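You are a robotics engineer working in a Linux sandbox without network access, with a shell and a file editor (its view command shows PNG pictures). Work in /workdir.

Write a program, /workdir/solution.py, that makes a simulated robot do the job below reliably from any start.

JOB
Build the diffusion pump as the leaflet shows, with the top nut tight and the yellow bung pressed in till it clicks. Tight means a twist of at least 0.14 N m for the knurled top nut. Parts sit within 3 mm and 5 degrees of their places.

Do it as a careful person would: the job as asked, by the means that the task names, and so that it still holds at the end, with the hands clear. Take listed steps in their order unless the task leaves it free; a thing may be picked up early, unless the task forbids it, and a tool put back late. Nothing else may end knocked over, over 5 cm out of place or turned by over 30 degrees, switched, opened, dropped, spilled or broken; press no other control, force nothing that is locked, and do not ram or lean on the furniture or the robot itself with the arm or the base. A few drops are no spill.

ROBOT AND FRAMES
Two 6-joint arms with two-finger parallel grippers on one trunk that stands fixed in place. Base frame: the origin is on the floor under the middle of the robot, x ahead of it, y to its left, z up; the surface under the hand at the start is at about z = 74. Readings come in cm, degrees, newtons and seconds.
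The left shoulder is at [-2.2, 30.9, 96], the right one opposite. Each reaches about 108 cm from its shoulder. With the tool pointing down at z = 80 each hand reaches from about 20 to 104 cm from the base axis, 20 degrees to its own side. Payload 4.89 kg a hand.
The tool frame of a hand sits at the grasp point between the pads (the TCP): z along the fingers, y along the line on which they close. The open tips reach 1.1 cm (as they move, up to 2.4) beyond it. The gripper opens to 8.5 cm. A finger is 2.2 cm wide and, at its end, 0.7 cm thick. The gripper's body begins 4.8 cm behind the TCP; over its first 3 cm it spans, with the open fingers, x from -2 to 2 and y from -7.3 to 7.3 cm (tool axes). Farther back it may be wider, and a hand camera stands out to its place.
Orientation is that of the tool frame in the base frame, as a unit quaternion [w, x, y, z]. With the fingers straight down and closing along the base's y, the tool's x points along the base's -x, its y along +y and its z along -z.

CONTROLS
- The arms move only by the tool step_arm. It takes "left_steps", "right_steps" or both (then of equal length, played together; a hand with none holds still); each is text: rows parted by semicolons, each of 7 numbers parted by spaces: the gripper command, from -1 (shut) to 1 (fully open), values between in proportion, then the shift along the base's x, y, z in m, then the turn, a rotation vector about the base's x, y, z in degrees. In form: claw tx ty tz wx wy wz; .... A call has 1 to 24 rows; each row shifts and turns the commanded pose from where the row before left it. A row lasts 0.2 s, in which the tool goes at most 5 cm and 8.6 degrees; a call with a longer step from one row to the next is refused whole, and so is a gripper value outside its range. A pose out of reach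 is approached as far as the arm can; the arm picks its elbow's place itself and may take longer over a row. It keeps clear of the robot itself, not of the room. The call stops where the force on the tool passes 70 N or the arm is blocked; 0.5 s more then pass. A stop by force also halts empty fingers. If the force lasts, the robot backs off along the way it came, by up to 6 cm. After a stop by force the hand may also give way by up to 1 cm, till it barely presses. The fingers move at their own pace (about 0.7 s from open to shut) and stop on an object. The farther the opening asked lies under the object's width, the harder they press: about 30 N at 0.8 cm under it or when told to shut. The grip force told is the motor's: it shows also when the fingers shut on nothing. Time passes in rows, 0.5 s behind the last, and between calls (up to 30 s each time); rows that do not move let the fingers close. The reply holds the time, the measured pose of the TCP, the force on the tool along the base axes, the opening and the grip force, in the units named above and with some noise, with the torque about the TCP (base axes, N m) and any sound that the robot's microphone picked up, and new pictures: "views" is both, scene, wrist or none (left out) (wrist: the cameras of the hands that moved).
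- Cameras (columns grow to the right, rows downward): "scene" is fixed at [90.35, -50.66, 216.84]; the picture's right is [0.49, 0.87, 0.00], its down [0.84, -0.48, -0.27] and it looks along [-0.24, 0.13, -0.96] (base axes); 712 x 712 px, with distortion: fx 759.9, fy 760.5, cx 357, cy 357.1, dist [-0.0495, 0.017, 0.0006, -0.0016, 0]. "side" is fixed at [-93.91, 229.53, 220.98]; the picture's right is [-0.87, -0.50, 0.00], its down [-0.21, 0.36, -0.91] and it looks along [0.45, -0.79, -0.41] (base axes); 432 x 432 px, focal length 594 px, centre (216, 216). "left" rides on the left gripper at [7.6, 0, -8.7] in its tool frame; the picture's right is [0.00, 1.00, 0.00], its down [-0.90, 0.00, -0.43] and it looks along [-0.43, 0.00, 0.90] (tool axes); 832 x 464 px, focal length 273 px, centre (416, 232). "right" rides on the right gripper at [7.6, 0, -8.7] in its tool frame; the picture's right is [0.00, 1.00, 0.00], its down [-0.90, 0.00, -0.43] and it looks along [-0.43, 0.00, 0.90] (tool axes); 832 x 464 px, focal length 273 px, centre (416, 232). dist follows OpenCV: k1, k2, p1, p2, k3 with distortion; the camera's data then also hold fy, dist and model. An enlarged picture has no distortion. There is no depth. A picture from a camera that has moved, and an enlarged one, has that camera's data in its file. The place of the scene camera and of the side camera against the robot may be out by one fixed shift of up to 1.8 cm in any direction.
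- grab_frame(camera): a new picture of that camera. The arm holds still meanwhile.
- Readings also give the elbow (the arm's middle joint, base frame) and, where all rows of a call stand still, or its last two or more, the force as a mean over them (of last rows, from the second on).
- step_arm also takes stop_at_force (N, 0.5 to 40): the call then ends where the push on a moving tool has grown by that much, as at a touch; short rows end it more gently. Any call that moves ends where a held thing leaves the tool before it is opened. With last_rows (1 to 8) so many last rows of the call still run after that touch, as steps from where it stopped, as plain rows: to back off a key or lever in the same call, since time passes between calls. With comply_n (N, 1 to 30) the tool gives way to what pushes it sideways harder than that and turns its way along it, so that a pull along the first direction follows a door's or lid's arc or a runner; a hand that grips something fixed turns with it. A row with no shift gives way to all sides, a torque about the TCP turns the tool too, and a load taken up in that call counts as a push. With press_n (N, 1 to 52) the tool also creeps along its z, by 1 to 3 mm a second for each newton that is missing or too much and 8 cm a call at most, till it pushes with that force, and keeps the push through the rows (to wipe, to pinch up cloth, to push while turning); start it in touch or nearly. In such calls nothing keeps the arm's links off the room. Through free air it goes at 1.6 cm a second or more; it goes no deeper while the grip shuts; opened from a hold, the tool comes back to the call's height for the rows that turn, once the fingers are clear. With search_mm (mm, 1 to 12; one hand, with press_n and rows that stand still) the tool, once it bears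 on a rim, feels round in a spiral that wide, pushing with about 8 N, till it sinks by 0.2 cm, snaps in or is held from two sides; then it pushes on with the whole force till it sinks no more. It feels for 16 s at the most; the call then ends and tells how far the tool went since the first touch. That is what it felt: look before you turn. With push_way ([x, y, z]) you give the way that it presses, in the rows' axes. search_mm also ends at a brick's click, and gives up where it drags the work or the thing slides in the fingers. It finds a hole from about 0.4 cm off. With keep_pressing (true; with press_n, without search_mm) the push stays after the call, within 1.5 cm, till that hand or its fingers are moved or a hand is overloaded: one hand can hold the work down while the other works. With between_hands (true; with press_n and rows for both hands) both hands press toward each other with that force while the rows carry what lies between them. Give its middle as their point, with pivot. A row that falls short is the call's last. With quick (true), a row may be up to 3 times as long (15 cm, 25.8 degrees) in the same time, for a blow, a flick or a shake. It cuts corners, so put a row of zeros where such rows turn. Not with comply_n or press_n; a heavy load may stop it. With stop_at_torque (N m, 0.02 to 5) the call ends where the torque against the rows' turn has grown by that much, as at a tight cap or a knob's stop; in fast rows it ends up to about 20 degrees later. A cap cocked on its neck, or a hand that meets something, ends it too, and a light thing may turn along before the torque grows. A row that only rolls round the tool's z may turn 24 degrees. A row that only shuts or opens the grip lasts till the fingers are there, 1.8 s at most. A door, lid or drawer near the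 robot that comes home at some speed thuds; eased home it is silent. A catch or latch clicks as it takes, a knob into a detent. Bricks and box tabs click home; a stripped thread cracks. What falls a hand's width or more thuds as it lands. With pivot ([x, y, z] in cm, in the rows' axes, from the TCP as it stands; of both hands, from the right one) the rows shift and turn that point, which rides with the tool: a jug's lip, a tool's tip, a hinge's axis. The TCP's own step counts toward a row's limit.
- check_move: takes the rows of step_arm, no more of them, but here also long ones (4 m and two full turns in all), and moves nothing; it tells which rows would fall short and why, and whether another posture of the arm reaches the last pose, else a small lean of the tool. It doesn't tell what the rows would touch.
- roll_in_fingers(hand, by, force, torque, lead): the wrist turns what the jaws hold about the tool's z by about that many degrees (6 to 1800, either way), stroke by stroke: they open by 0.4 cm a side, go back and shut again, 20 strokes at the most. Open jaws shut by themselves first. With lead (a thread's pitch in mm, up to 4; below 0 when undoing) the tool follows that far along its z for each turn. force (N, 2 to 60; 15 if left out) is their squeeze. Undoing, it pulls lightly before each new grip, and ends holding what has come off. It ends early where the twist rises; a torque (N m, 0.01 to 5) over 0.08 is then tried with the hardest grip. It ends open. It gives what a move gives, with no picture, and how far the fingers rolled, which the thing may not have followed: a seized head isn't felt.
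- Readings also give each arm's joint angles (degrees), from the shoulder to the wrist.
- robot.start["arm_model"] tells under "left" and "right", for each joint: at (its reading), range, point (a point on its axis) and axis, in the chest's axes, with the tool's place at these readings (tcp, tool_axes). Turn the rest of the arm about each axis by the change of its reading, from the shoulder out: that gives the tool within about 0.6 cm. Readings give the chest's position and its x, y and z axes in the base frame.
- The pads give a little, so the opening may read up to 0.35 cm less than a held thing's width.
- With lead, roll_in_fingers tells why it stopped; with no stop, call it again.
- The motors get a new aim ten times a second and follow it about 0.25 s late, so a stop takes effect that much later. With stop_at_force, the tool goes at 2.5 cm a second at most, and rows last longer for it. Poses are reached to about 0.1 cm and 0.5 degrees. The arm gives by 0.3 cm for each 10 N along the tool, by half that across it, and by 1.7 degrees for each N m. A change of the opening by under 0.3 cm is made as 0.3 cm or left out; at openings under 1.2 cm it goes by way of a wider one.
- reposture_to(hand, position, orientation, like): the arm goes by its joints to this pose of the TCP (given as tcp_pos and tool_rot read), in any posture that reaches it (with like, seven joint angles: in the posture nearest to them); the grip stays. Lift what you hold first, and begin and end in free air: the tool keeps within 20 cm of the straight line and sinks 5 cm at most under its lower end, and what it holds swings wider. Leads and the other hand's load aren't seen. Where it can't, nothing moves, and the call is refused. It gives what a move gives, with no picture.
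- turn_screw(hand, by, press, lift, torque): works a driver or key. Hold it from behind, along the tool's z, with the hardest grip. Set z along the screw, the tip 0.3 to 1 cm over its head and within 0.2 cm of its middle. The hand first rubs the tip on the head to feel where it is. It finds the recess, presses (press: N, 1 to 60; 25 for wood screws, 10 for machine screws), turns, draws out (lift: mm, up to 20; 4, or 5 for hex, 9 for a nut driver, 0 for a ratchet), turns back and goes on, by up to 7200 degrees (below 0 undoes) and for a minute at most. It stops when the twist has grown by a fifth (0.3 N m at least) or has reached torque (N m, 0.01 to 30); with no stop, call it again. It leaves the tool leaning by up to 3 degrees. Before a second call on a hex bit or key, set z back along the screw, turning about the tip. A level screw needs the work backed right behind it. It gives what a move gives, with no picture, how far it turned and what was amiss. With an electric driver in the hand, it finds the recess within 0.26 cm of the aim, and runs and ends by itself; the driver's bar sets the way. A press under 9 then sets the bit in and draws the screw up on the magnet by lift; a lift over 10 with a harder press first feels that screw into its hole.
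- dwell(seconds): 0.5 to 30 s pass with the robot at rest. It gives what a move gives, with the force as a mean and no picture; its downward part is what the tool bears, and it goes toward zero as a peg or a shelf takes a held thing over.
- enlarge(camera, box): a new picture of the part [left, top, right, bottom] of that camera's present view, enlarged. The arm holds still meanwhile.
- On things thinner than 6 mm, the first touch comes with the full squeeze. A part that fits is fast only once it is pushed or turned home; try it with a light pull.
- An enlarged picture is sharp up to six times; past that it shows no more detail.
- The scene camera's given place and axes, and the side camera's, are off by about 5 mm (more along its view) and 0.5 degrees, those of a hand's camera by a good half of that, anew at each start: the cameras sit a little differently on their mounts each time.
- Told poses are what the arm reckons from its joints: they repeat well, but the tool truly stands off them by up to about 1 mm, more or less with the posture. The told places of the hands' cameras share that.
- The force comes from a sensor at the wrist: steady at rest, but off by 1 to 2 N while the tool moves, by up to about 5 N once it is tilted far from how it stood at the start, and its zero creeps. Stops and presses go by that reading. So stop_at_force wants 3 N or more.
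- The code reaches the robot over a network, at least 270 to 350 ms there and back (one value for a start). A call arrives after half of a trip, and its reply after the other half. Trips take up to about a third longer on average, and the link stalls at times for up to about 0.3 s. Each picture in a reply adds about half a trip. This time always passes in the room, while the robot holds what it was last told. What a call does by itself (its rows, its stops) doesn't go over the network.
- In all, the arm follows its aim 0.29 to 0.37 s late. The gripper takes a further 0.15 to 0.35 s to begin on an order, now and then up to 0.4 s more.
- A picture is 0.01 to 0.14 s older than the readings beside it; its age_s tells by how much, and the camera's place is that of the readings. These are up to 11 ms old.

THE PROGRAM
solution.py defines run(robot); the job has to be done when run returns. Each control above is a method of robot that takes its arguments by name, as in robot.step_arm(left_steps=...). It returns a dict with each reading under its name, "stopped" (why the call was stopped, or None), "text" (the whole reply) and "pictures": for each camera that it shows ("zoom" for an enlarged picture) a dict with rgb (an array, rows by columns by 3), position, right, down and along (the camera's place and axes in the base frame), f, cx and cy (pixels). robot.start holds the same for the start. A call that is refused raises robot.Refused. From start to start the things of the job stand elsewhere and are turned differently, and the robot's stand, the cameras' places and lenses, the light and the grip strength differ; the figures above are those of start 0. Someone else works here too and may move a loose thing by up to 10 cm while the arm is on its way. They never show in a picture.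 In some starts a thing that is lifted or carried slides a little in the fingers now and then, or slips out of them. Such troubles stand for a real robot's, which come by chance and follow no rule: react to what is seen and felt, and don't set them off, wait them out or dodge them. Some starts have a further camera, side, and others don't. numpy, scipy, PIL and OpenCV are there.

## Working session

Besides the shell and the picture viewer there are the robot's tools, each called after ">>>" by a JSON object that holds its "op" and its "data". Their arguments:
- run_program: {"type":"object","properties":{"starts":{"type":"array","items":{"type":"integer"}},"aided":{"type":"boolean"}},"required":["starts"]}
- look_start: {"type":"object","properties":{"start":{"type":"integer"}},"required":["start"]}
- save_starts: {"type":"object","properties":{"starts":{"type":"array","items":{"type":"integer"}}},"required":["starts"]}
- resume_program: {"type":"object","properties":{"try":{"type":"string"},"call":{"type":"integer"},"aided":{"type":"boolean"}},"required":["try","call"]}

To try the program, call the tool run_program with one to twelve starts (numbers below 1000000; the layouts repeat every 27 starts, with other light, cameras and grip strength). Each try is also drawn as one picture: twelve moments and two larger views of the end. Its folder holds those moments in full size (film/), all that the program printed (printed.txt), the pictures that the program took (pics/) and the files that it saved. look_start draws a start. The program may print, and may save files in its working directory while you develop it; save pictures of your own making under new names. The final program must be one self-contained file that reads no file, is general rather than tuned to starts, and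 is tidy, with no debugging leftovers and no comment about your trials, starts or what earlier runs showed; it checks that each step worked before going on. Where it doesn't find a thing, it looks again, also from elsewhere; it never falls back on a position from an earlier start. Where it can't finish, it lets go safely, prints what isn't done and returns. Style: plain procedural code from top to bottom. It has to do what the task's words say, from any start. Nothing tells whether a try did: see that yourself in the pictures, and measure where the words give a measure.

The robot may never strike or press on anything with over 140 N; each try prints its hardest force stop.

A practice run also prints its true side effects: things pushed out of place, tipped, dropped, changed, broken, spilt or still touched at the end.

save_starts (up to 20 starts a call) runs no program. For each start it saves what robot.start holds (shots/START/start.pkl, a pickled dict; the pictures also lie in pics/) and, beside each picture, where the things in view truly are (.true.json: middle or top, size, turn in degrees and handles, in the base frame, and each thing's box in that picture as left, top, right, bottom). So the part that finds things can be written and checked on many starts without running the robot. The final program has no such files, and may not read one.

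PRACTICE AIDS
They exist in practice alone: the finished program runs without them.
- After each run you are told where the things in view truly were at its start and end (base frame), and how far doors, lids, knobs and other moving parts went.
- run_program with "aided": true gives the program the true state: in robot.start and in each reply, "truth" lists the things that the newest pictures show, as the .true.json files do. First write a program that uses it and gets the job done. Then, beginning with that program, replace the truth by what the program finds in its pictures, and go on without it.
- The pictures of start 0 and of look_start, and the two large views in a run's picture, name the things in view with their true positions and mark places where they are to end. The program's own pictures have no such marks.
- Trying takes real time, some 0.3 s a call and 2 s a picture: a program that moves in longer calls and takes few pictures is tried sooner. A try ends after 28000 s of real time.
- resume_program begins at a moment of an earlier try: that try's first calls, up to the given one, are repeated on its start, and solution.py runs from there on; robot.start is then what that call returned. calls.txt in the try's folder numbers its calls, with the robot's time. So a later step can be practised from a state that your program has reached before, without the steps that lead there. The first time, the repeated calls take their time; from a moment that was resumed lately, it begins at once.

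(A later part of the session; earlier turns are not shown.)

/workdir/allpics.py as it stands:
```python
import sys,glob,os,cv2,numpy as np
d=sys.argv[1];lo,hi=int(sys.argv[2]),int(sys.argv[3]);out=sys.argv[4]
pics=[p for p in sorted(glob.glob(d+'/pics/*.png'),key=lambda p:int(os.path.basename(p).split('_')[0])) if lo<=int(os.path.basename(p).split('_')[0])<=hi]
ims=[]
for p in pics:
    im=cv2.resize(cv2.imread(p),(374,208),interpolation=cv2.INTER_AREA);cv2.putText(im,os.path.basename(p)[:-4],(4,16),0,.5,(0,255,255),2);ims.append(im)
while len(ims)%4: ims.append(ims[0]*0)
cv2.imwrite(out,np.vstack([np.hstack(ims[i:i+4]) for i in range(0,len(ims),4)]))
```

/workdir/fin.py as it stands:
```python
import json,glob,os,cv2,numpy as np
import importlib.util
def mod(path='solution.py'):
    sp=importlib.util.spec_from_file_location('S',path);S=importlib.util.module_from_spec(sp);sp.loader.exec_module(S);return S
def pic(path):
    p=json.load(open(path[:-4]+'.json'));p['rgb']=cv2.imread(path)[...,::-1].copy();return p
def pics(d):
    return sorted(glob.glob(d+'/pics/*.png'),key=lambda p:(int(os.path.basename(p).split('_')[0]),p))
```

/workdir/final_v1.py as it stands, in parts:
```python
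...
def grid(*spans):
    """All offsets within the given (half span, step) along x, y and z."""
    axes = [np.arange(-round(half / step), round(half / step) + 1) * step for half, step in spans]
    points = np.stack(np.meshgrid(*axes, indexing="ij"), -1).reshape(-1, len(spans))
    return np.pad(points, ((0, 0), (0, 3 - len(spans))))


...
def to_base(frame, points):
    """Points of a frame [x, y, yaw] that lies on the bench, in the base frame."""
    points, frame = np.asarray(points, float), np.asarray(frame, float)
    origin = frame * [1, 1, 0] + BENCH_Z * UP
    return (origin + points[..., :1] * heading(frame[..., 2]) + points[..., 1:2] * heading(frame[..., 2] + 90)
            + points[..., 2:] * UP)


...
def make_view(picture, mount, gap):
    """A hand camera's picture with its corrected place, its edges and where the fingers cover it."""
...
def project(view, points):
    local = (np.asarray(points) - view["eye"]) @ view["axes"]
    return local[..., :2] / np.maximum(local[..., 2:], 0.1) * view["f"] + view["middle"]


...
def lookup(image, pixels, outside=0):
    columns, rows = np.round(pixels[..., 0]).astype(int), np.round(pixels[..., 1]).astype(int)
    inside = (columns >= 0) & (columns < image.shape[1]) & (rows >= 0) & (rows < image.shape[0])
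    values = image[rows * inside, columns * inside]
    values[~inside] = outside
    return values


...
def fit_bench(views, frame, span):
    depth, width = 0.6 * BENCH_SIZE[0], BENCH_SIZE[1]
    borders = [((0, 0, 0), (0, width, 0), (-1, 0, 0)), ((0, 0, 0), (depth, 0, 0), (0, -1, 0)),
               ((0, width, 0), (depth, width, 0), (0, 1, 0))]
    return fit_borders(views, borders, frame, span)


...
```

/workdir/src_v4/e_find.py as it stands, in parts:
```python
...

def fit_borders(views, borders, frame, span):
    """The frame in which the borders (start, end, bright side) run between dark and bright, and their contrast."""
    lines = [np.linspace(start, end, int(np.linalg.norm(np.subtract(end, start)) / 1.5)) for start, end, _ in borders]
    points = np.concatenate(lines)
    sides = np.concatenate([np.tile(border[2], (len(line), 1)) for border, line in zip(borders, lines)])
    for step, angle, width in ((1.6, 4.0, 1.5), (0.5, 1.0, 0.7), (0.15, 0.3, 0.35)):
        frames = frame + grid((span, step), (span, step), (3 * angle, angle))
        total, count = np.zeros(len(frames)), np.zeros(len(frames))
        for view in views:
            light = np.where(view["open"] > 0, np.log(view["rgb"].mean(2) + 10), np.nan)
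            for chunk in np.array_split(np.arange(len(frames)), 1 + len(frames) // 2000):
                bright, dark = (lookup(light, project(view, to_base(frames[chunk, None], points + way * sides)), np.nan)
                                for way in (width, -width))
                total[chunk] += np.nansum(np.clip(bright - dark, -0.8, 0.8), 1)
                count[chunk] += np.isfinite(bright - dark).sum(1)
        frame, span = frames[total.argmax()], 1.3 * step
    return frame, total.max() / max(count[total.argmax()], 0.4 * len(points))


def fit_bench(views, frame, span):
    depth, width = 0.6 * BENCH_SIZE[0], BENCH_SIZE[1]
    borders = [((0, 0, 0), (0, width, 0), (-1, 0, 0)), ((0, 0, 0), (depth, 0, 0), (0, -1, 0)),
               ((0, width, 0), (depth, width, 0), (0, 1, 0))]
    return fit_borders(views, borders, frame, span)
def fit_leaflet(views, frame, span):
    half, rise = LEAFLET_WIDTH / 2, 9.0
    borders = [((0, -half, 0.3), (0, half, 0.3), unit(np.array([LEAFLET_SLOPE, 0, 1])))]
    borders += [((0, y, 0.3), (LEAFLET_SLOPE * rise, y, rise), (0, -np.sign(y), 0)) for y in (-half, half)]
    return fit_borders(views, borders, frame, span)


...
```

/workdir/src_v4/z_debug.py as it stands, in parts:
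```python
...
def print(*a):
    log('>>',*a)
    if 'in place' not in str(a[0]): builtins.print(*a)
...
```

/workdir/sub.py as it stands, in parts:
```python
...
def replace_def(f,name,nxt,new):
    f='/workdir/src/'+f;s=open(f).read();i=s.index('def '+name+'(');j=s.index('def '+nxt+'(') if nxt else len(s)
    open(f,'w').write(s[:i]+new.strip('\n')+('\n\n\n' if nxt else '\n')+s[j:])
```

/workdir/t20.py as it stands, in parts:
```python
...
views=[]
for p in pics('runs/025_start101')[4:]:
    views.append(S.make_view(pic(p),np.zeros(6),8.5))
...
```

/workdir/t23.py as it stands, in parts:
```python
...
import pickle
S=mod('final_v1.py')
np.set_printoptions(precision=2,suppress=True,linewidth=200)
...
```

>>> {"op": "run_program", "data": {"starts": [303], "aided": true}}

```text
start 303: the program ran to its end; ended at 85 s after 39 calls; force stops 0; side effects: none; picture: runs/027_start303/film.png
truly, at the start (base frame, cm): splash plate middle [48.2, -15.7, 74.4], turned 131.0 degrees; large chimney middle [61.3, 5.4, 75.2], turned -90.0 degrees; large jet skirt middle [46.0, -54.2, 74.7], turned -143.0 degrees; medium chimney middle [73.3, -42.1, 75.1], turned 99.0 degrees; medium jet skirt middle [76.0, -53.1, 74.7], turned -34.0 degrees; small chimney middle [56.8, -43.2, 75.0], turned 24.0 degrees; small jet skirt middle [92.4, -54.8, 74.7], turned 83.0 degrees; copper cold cap middle [68.3, -42.9, 74.8], turned -2.0 degrees; pump barrel middle [55.0, -24.6, 80.2], turned -8.0 degrees; knurled top nut middle [80.8, -58.9, 74.6], turned 1.0 degrees; inlet bung middle [63.8, -54.0, 75.2], turned -8.0 degrees; cap middle [6.7, -64.5, 92.7], turned -171.0 degrees
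truly, at the end (base frame, cm): splash plate middle [48.2, -15.7, 74.4], turned 131.0 degrees; large chimney middle [61.3, 5.4, 75.2], turned -90.0 degrees; large jet skirt middle [46.0, -54.2, 74.7], turned -143.0 degrees; medium chimney middle [73.3, -42.1, 75.1], turned 99.0 degrees; medium jet skirt middle [76.0, -53.1, 74.7], turned -34.0 degrees; small chimney middle [56.8, -43.2, 75.0], turned 24.0 degrees; small jet skirt middle [92.4, -54.8, 74.7], turned 83.0 degrees; copper cold cap middle [68.3, -42.9, 74.8], turned -2.0 degrees; pump barrel middle [55.0, -24.6, 80.2], turned -8.0 degrees; knurled top nut middle [80.8, -58.9, 74.6], turned 1.0 degrees; inlet bung middle [63.8, -54.0, 75.2], turned -8.0 degrees; cap middle [6.7, -64.5, 92.7], turned -171.0 degrees; lab bottle middle [6.7, -64.5, 86.6], turned -171.0 degrees
[ 25.1 -94.1   0.3] {'right': array([ 0.15926243, -0.3953812 , -0.02533867, -0.32436212,  0.13091323,
       -0.08811543]), 'left': array([0., 0., 0., 0., 0., 0.])} [ 66.65752769 -30.95879861 -90.        ]
[56, -30, 112, 0, 0]
[52, -25, 112, 130, 35]
[52, -25, 112, 130, 50]
[50, -62, 112, 110, 0]
[50, -62, 112, 110, 40] there is no room for the arm where it should go
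[55, -50, 112, 120, 50]
[55, -50, 112, 0, 0]
[45, -20, 112, -140, 0]
[45, -20, 112, -140, 45]
[56, -30, 112, 0, 0]
[4.99, -40.52, 138.5] [-34.6, -2.3, 0.0, 126.8, 124.3, 90.1, -34.6] [ 46.96       -54.05        92.04         0.          -0.22918281]
```

```bash
cd /workdir && ls runs/027_start303/pics | grep png | tr '\n' ' '; cat > t24.py <<'EOF'
from fin import *
S=mod('final_v1.py')
mount=np.array([0.15926243,-0.3953812,-0.02533867,-0.32436212,0.13091323,-0.08811543])
ps=[p for p in pics('runs/027_start303') if int(os.path.basename(p).split('_')[0])>21 and 'scene' not in p]
ims=[]
for p in [ps[i] for i in (1,2,4,7,3,9)]:
    v=S.make_view(pic(p),mount if 'right' in p else np.zeros(6),8.5);im=cv2.imread(p)
    for xy,col in(((14.3,-57.9),(255,0,255)),):
        for z in np.arange(0,190,5.):
            q=np.array([*xy,z])
            if (q-v['eye'])@v['axes'][:,2]>3: cv2.circle(im,tuple(int(x) for x in S.project(v,q)),2,col if z%50 else (0,255,0),-1)
    cv2.putText(im,os.path.basename(p),(4,16),0,.5,(0,255,255),2);ims.append(im)
cv2.imwrite('a.png',np.vstack([np.hstack(ims[i:i+2]) for i in range(0,6,2)]))
EOF
python t24.py
```

```text
000_left.png 000_right.png 000_scene.png 000_side.png 004_right.png 006_right.png 007_zoom.png 010_zoom.png 012_zoom.png 015_zoom.png 018_zoom.png 020_zoom.png 023_right.png 026_right.png 028_right.png 031_right.png 033_right.png 036_right.png 039_right.png 041_right.png 045_right.png 049_left.png 050_scene.png 
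```

View /workdir/a.png

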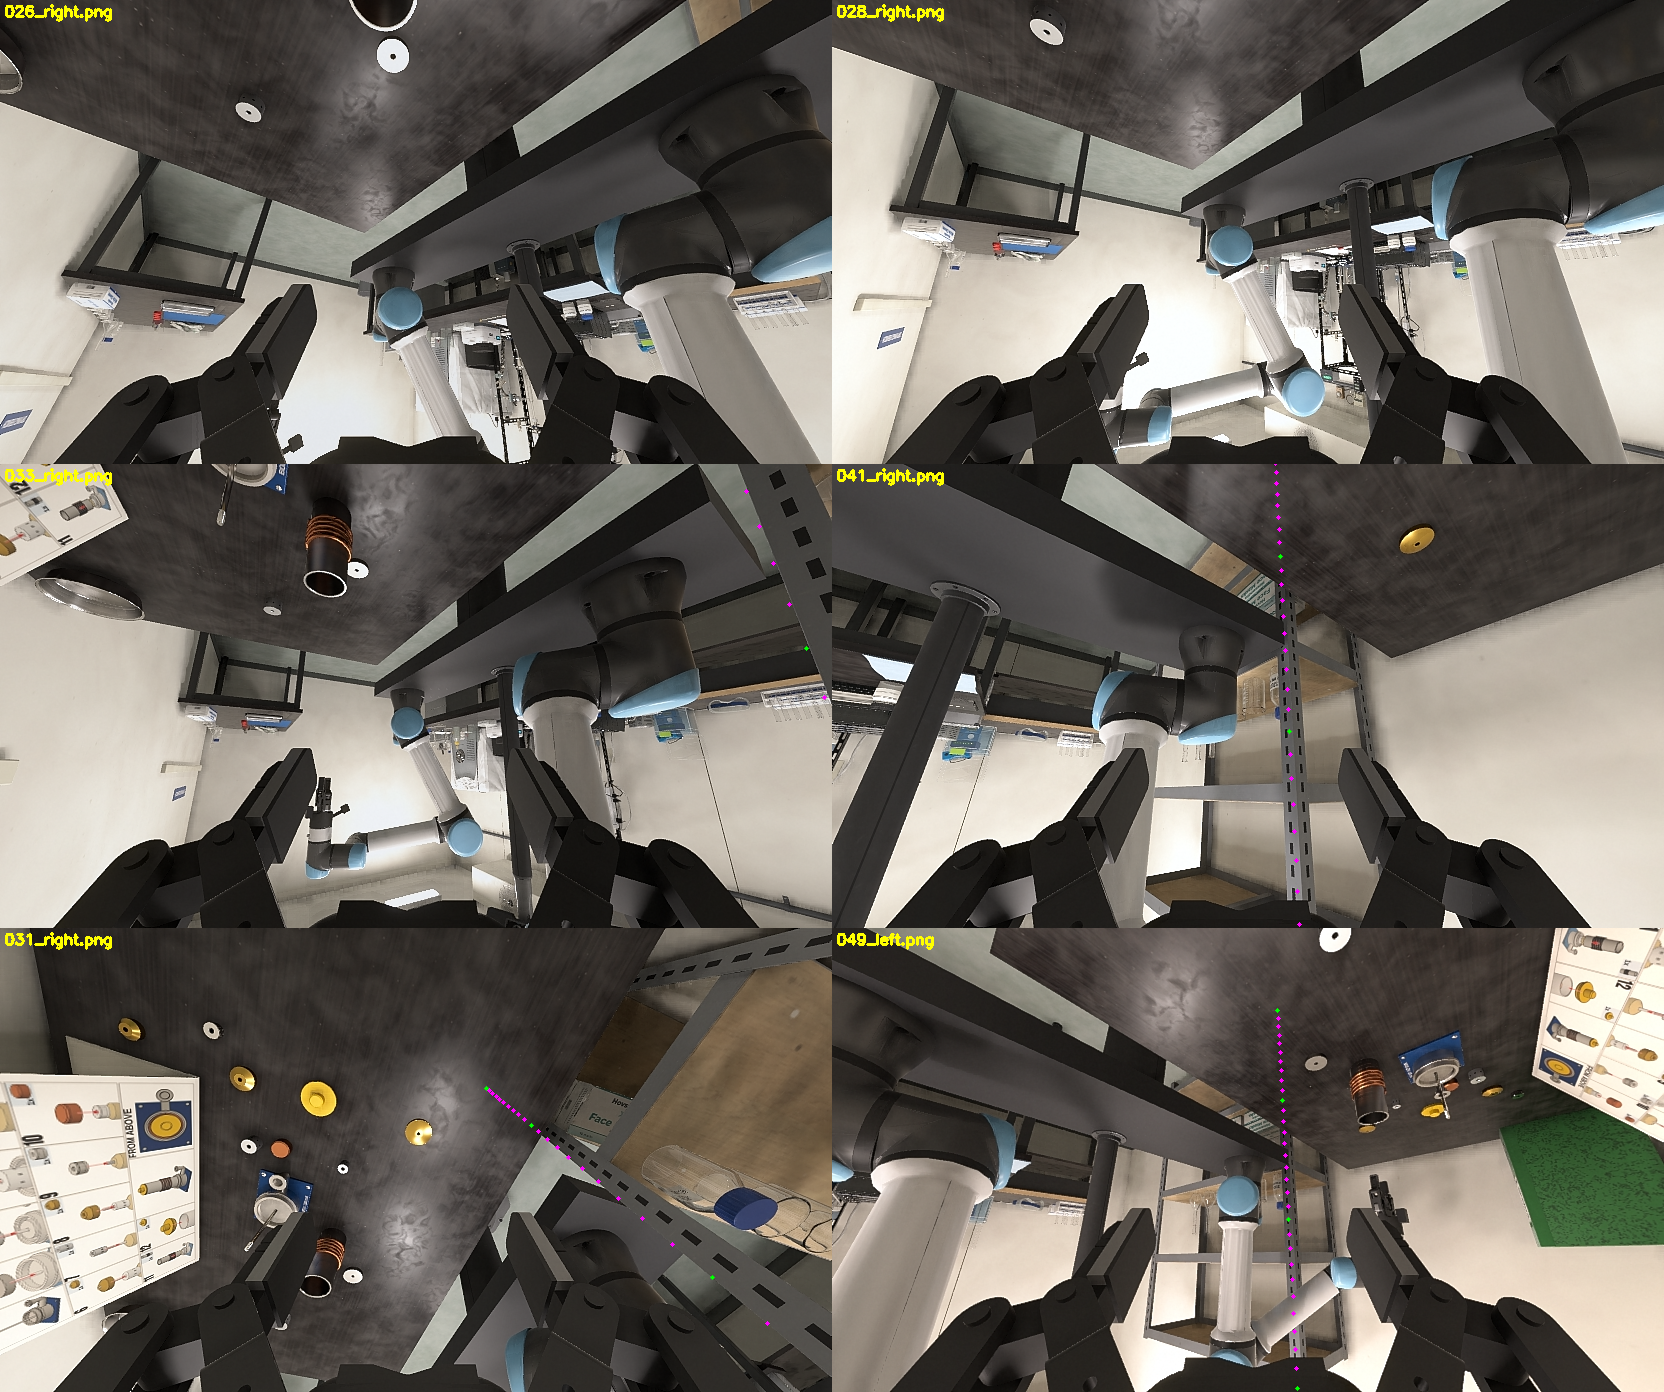

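```bash
cd /workdir && cat > t22.py <<'EOF'
from fin import *
S=mod('final_v1.py')
np.set_printoptions(precision=2,suppress=True,linewidth=200)
def diffs(view,frames,borders,width):
    light=np.where(view["open"][...,None]>0,np.log(view["rgb"]+10),np.nan)
    lines=[np.linspace(s,e,int(np.linalg.norm(np.subtract(e,s))/1.5)) for s,e,_ in borders]
    pts=np.concatenate(lines);sides=np.concatenate([np.tile(b[2],(len(l),1)) for b,l in zip(borders,lines)])
    b,d=(S.lookup(light,S.project(view,S.to_base(frames[:,None],pts+w*sides)),np.nan) for w in(width,-width))
    return b-d
depth,width=48,126
B=[((0,0,0),(0,width,0),(-1,0,0)),((0,0,0),(depth,0,0),(0,-1,0)),((0,width,0),(depth,width,0),(0,1,0))]
M={'old':lambda D:np.clip(D.mean(-1),-.8,.8)/.8,'max0.5':lambda D:np.clip(D.max(-1),0,.5)/.5,'abs.4':lambda D:np.clip(abs(D).max(-1),0,.4)/.4,
'mix':lambda D:np.clip(np.maximum(D.max(-1),-.5*D.min(-1))-.1,0,.3)/.3}
frames=np.array([35.,-80,0])+S.grid((24,1.6),(36,1.6),(12,4))
for d,n in [('runs/025_start101',1),('runs/025_start101',2),('runs/025_start101',3)]+[(f'runs/{x}',1) for x in '023_start15 023_start16 023_start19 023_start20 023_start22 023_start23 025_start1010 025_start303 025_start505 023_start17 025_start202'.split()]:
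    vs=[S.make_view(pic(p),np.zeros(6),8.5) for p in [p for p in pics(d) if not os.path.basename(p).startswith('000')][:n]]
    fr,c=S.fit_bench(vs,np.array([35.,-80,0]),36)
    D=np.concatenate([diffs(v,frames,B,1.5) for v in vs],1);far=np.abs(frames-fr)[:,:2].max(1)>4
    s=''
    for k,f in M.items():
        x=f(D);tot=np.nansum(x,1);tot/=np.isfinite(x[tot.argmax()]).sum()
        s+=f' | {k} {tot[~far].max():.2f} {tot[far].max():.2f} {frames[far][tot[far].argmax()]-fr}'
    print(d[5:].ljust(14),n,s)
EOF
python t22.py
```

```text
025_start101   1  | old 0.49 0.47 [ 8.35 -2.2   5.1 ] | max0.5 0.72 0.62 [ 8.35 -2.2   5.1 ] | abs.4 0.90 0.77 [-6.05 -0.6   1.1 ] | mix 0.80 0.62 [-6.05  1.   -2.9 ]
025_start101   2  | old 0.47 0.42 [ 7.85 -1.65  4.  ] | max0.5 0.71 0.55 [ 7.85 -1.65  4.  ] | abs.4 0.89 0.78 [-6.55 -0.05  0.  ] | mix 0.79 0.62 [-6.55  1.55 -4.  ]
025_start101   3  | old 0.44 0.44 [-11.2   -0.05   0.  ] | max0.5 0.69 0.60 [-11.2   -0.05   0.  ] | abs.4 0.88 0.76 [-6.4  -0.05  0.  ] | mix 0.78 0.62 [-11.2   -0.05   0.  ]
023_start15    1  | old 0.63 0.51 [5.05 0.5  0.  ] | max0.5 0.79 0.62 [ 8.25 -1.1   4.  ] | abs.4 0.92 0.81 [-6.15  2.1  -4.  ] | mix 0.83 0.67 [-6.15  2.1  -4.  ]
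023_start16    1  | old 0.62 0.43 [-4.75  2.2  -3.3 ] | max0.5 0.81 0.60 [-7.95  2.2  -3.3 ] | abs.4 0.92 0.77 [-7.95  2.2  -3.3 ] | mix 0.87 0.69 [-7.95  2.2  -3.3 ]
023_start19    1  | old 0.57 0.50 [-5.    1.25 -3.3 ] | max0.5 0.79 0.67 [-5.    1.25 -3.3 ] | abs.4 0.93 0.82 [-8.2   1.25 -3.3 ] | mix 0.87 0.72 [-8.2   1.25 -3.3 ]
023_start20    1  | old 0.58 0.49 [ 5.35 -0.65 -0.3 ] | max0.5 0.76 0.59 [ 6.95 -2.25  3.7 ] | abs.4 0.93 0.73 [-5.85  2.55 -4.3 ] | mix 0.83 0.58 [-5.85  2.55 -4.3 ]
023_start22    1  | old 0.63 0.48 [-5.45  1.55 -3.7 ] | max0.5 0.80 0.65 [-5.45  1.55 -3.7 ] | abs.4 0.94 0.78 [-5.45  1.55 -3.7 ] | mix 0.87 0.70 [-5.45  1.55 -3.7 ]
023_start23    1  | old 0.61 0.51 [ 6.1 -0.2  0. ] | max0.5 0.76 0.60 [ 7.7 -1.8  4. ] | abs.4 0.90 0.74 [-5.1  1.4 -4. ] | mix 0.81 0.60 [-5.1  1.4 -4. ]
025_start1010  1  | old 0.57 0.51 [ 5.25 -0.5   0.  ] | max0.5 0.74 0.61 [ 8.45 -2.1   4.  ] | abs.4 0.91 0.73 [-5.95  2.7  -4.  ] | mix 0.82 0.59 [-5.95  1.1  -4.  ]
025_start303   1  | old 0.60 0.52 [ 8.8 -1.6  4. ] | max0.5 0.75 0.61 [ 8.8 -1.6  4. ] | abs.4 0.90 0.77 [-5.6  1.6 -4. ] | mix 0.81 0.62 [-5.6  1.6 -4. ]
025_start505   1  | old 0.67 0.52 [-5.8  1.6 -4.3] | max0.5 0.81 0.69 [-5.8  1.6 -4.3] | abs.4 0.95 0.81 [-5.8  1.6 -4.3] | mix 0.90 0.72 [-5.8  1.6 -4.3]
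023_start17    1  | old 0.82 0.45 [-1.1 -5.1  0. ] | max0.5 0.93 0.56 [-1.1 -5.1  0. ] | abs.4 0.96 0.75 [-7.5  1.3 -4. ] | mix 0.95 0.65 [-7.5  2.9 -4. ]
025_start202   1  | old 0.87 0.48 [ 8.3 -1.9  4. ] | max0.5 0.96 0.60 [ 6.7 -1.9  4. ] | abs.4 0.98 0.79 [-7.7  1.3 -4. ] | mix 0.97 0.67 [-6.1  1.3 -4. ]
```

```bash
cd /workdir && cat sub.py | head -30; python - <<'EOF'
from sub import *
replace_def('e_find.py','fit_borders','fit_bench','''def fit_borders(views, borders, frame, span):
    """The frame in which the borders (start, end, brighter side) lie on edges, and the share of their length that does."""
    lines = [np.linspace(start, end, int(np.linalg.norm(np.subtract(end, start)) / 1.5)) for start, end, _ in borders]
    points = np.concatenate(lines)
    sides = np.concatenate([np.tile(border[2], (len(line), 1)) for border, line in zip(borders, lines)])
    shares = []
    for step, angle, width in ((1.6, 4.0, 1.5), (0.5, 1.0, 0.7), (0.15, 0.3, 0.35)):
        frames = frame + grid((span, step), (span, step), (3 * angle, angle))
        total, count = np.zeros(len(frames)), np.zeros(len(frames))
        for view in views:
            light = np.where(view["open"][..., None] > 0, np.log(view["rgb"] + 10), np.nan)
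            for chunk in np.array_split(np.arange(len(frames)), 1 + len(frames) // 2000):
                bright, dark = (lookup(light, project(view, to_base(frames[chunk, None], points + way * sides)), np.nan)
                                for way in (width, -width))
                jump = np.maximum(bright - dark, (dark - bright) / 2).max(2)
                total[chunk] += np.nansum(np.clip((jump - 0.1) / 0.3, 0, 1), 1)
                count[chunk] += np.isfinite(jump).sum(1)
        frame, span = frames[total.argmax()], 1.3 * step
        shares.append(total.max() / max(count[total.argmax()], 0.4 * len(points)))
    return frame, max(shares)


''')
EOF
./mk.sh final; cat > t25.py <<'EOF'
from fin import *
import time
O=mod('final_v1.py');S=mod()
np.set_printoptions(precision=2,suppress=True,linewidth=200)
for d in sorted(glob.glob('runs/02[35]_*')):
    ps=[p for p in pics(d) if not os.path.basename(p).startswith('000')]
    v,l=[S.make_view(pic(p),np.zeros(6),8.5) for p in ps[:2]]
    s=''
    for M in(O,S):
        t=time.time();b,c=M.fit_bench([v],np.array([35.,-80,0]),36)
        mid=S.to_base(b,[52,63,0]);f,c2=M.fit_leaflet([l],np.r_[mid[:2],b[2]],24)
        s+=f' | {b} {c:.2f} {f} {c2:.2f} {time.time()-t:.1f}s'
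    print(d[9:].ljust(10),s)
EOF
python t25.py
```

```text
def sub(f,a,b):
    f='/workdir/src/'+f;s=open(f).read(); assert s.count(a)==1,(f,a,s.count(a)); open(f,'w').write(s.replace(a,b))
def replace_def(f,name,nxt,new):
    f='/workdir/src/'+f;s=open(f).read();i=s.index('def '+name+'(');j=s.index('def '+nxt+'(') if nxt else len(s)
    open(f,'w').write(s[:i]+new.strip('\n')+('\n\n\n' if nxt else '\n')+s[j:])
1696 solution.py
start15     | [ 25.15 -94.9    0.  ] 0.37 [ 82.3  -22.95  -2.4 ] 0.80 0.5s | [ 24.95 -94.85   0.  ] 0.83 [ 82.05 -23.1   -2.3 ] 1.00 0.9s
start16     | [ 42.95 -95.    -0.7 ] 0.33 [102.12 -32.29  -0.8 ] 0.79 0.5s | [ 43.8  -95.05   0.  ] 0.87 [101.9  -32.45  -0.1 ] 1.00 0.9s
start17     | [  34.5 -105.3    0. ] 0.40 [ 88.95 -41.8   -1.4 ] 0.75 0.4s | [  34.35 -105.15    0.  ] 0.95 [ 89.05 -42.     0.  ] 1.00 0.8s
start18     | [  30.2  -104.75    0.3 ] 0.53 [ 88.87 -39.58  -0.4 ] 0.79 0.5s | [  29.75 -104.65    0.  ] 0.94 [ 88.6 -39.9   0. ] 1.00 0.7s
start19     | [ 43.2  -98.85  -0.7 ] 0.40 [100.92 -38.99  -1.4 ] 0.80 0.4s | [ 44.2  -99.05   0.  ] 0.87 [100.85 -38.95  -2.  ] 1.00 0.7s
start20     | [ 24.85 -93.75   0.3 ] 0.41 [ 83.37 -33.88   0.  ] 0.79 0.5s | [ 24.75 -93.75   0.3 ] 0.83 [ 83.27 -34.03   0.3 ] 1.00 0.7s
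start21     | [ 34.7 -93.6   0. ] 0.53 [ 91.05 -30.6    1.3 ] 0.80 0.4s | [ 34.1  -93.45  -0.3 ] 0.94 [ 91.08 -30.87   1.6 ] 1.00 0.7s
start22     | [ 43.65 -94.35  -0.3 ] 0.31 [102.58 -30.92  -0.6 ] 0.80 0.5s | [ 43.9  -94.35   0.  ] 0.87 [102.25 -30.85  -0.7 ] 1.00 0.8s
start23     | [ 24.1 -94.2   0. ] 0.32 [ 82.05 -28.5    2.3 ] 0.78 0.5s | [ 24.2 -94.2   0. ] 0.81 [ 81.95 -28.5    2.  ] 1.00 0.8s
start24     | [ 34.95 -95.05   0.  ] 0.43 [ 92.95 -27.4    2.1 ] 0.74 0.5s | [ 34.55 -94.9    0.  ] 0.94 [ 93.1 -27.6   2. ] 0.96 0.8s
start25     | [ 34.95 -94.35   0.  ] 0.42 [ 91.25 -27.05  -1.  ] 0.80 0.4s | [ 35.1 -94.5   0.3] 0.94 [ 91.07 -27.28  -0.7 ] 1.00 0.7s
start26     | [ 29.4  -94.85   0.  ] 0.51 [ 87.65 -31.25  -0.1 ] 0.80 0.4s | [ 29.55 -94.35   0.  ] 0.94 [ 87.45 -31.35   0.3 ] 1.00 0.8s
start101    | [ 25.05 -93.8   -1.1 ] 0.22 [ 83.6  -33.76  -1.  ] 0.72 0.4s | [ 25.45 -94.2    0.  ] 0.80 [ 83.5  -33.65  -0.7 ] 0.94 0.8s
start1010   | [ 24.95 -93.9    0.  ] 0.47 [ 83.2  -32.25  -0.4 ] 0.80 0.5s | [ 24.75 -93.75   0.  ] 0.82 [ 82.85 -32.2   -0.3 ] 1.00 0.8s
start1111   | [ 29.55 -95.2    0.  ] 0.48 [ 87.3  -31.25  -1.7 ] 0.80 0.5s | [ 29.2 -95.2  -0.3] 0.94 [ 87.13 -31.52  -1.4 ] 1.00 0.7s
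start1212   | [ 34.35 -93.3   -0.3 ] 0.45 [ 92.98 -27.12   1.8 ] 0.72 0.5s | [ 34.05 -93.15  -0.3 ] 0.93 [ 92.88 -27.17   1.7 ] 0.97 0.8s
start202    | [ 29.9 -98.9   0. ] 0.65 [ 88.3 -37.2   0.7] 0.80 0.5s | [ 29.9 -98.9   0. ] 0.97 [ 88.25 -37.35   0.6 ] 1.00 0.8s
start303    | [ 24.6 -94.4   0. ] 0.47 [ 82.7  -29.95   0.6 ] 0.80 0.5s | [ 25.05 -94.4    0.3 ] 0.81 [ 82.62 -30.18   1.3 ] 1.00 0.8s
start404    | [ 29.55 -94.85   0.  ] 0.50 [ 87.45 -31.1   -0.4 ] 0.80 0.4s | [ 29.2  -94.85  -0.3 ] 0.94 [ 87.28 -30.97  -1.  ] 1.00 0.8s
start505    | [ 44.  -99.2   0.3] 0.42 [100.17 -38.83  -1.4 ] 0.80 0.5s | [ 44.05 -99.2    0.3 ] 0.90 [100.02 -38.93  -1.7 ] 1.00 0.8s
start606    | [ 29.65 -94.85   0.3 ] 0.62 [ 81.97 -26.28  16.2 ] 0.70 0.5s | [ 29.65 -95.     0.3 ] 0.97 [ 81.97 -26.28  16.2 ] 0.93 0.8s
start707    | [ 29.4 -99.2   0. ] 0.62 [ 87.7 -36.2  -0.3] 0.70 0.5s | [ 29.4  -99.35   0.  ] 0.96 [ 87.7 -36.5   0.3] 0.97 0.8s
start808    | [ 35.1 -95.2   0.3] 0.43 [ 91.27 -27.63   0.2 ] 0.80 0.5s | [ 34.8 -94.9   0.3] 0.94 [ 91.12 -27.83   0.3 ] 1.00 0.8s
start909    | [  29.75 -103.      0.  ] 0.61 [ 88.7 -38.7  -0.1] 0.79 0.5s | [  29.7  -103.15    0.  ] 0.95 [ 88.4 -38.7  -1. ] 1.00 0.9s
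```

```bash
cd /workdir && for d in runs/0{1[5-9],2[0-2]}_start*; do [ -f $d/log.txt ] && echo $d $(grep borders $d/log.txt | sed -n 4p); done | awk '{split($1,a,"start"); print a[2]%27, $0}' | sort -n | uniq -w 3 | cut -c1-100; python allpics.py runs/025_start606 0 23 a.png
```

```text
1 runs/015_start1 [16 31] borders [ 87.7 -28. 1.2] 0.8
2 runs/015_start2 [16 32] borders [ 83.1 -29.75 -1.8 ] 0.79
4 runs/015_start4 [16 32] borders [ 87.5 -30.7 -1.6] 0.8
5 runs/021_start32 [16 32] borders [ 88.15 -35.85 -0.5 ] 0.7
6 runs/015_start6 [16 32] borders [ 82.57 -29.68 0.7 ] 0.8
7 runs/015_start7 [16 33] borders [ 92.5 -34.5 0.7] 0.79
9 runs/021_start36 [16 33] borders [ 82.89 -31.06 0.5 ] 0.8
10 runs/021_start37 [16 33] borders [ 86.55 -37.05 -0.8 ] 0.8
11 runs/021_start38 [16 34] borders [ 82.65 -32.3 -0.4 ] 0.8
12 runs/021_start39 [16 31] borders [ 82.65 -25.65 17.2 ] 0.79
13 runs/015_start13 [16 32] borders [ 88.2 -37.1 1.3] 0.79
14 runs/022_start41 [16 33] borders [ 81.4 -24.3 -5.5] 0.79
```

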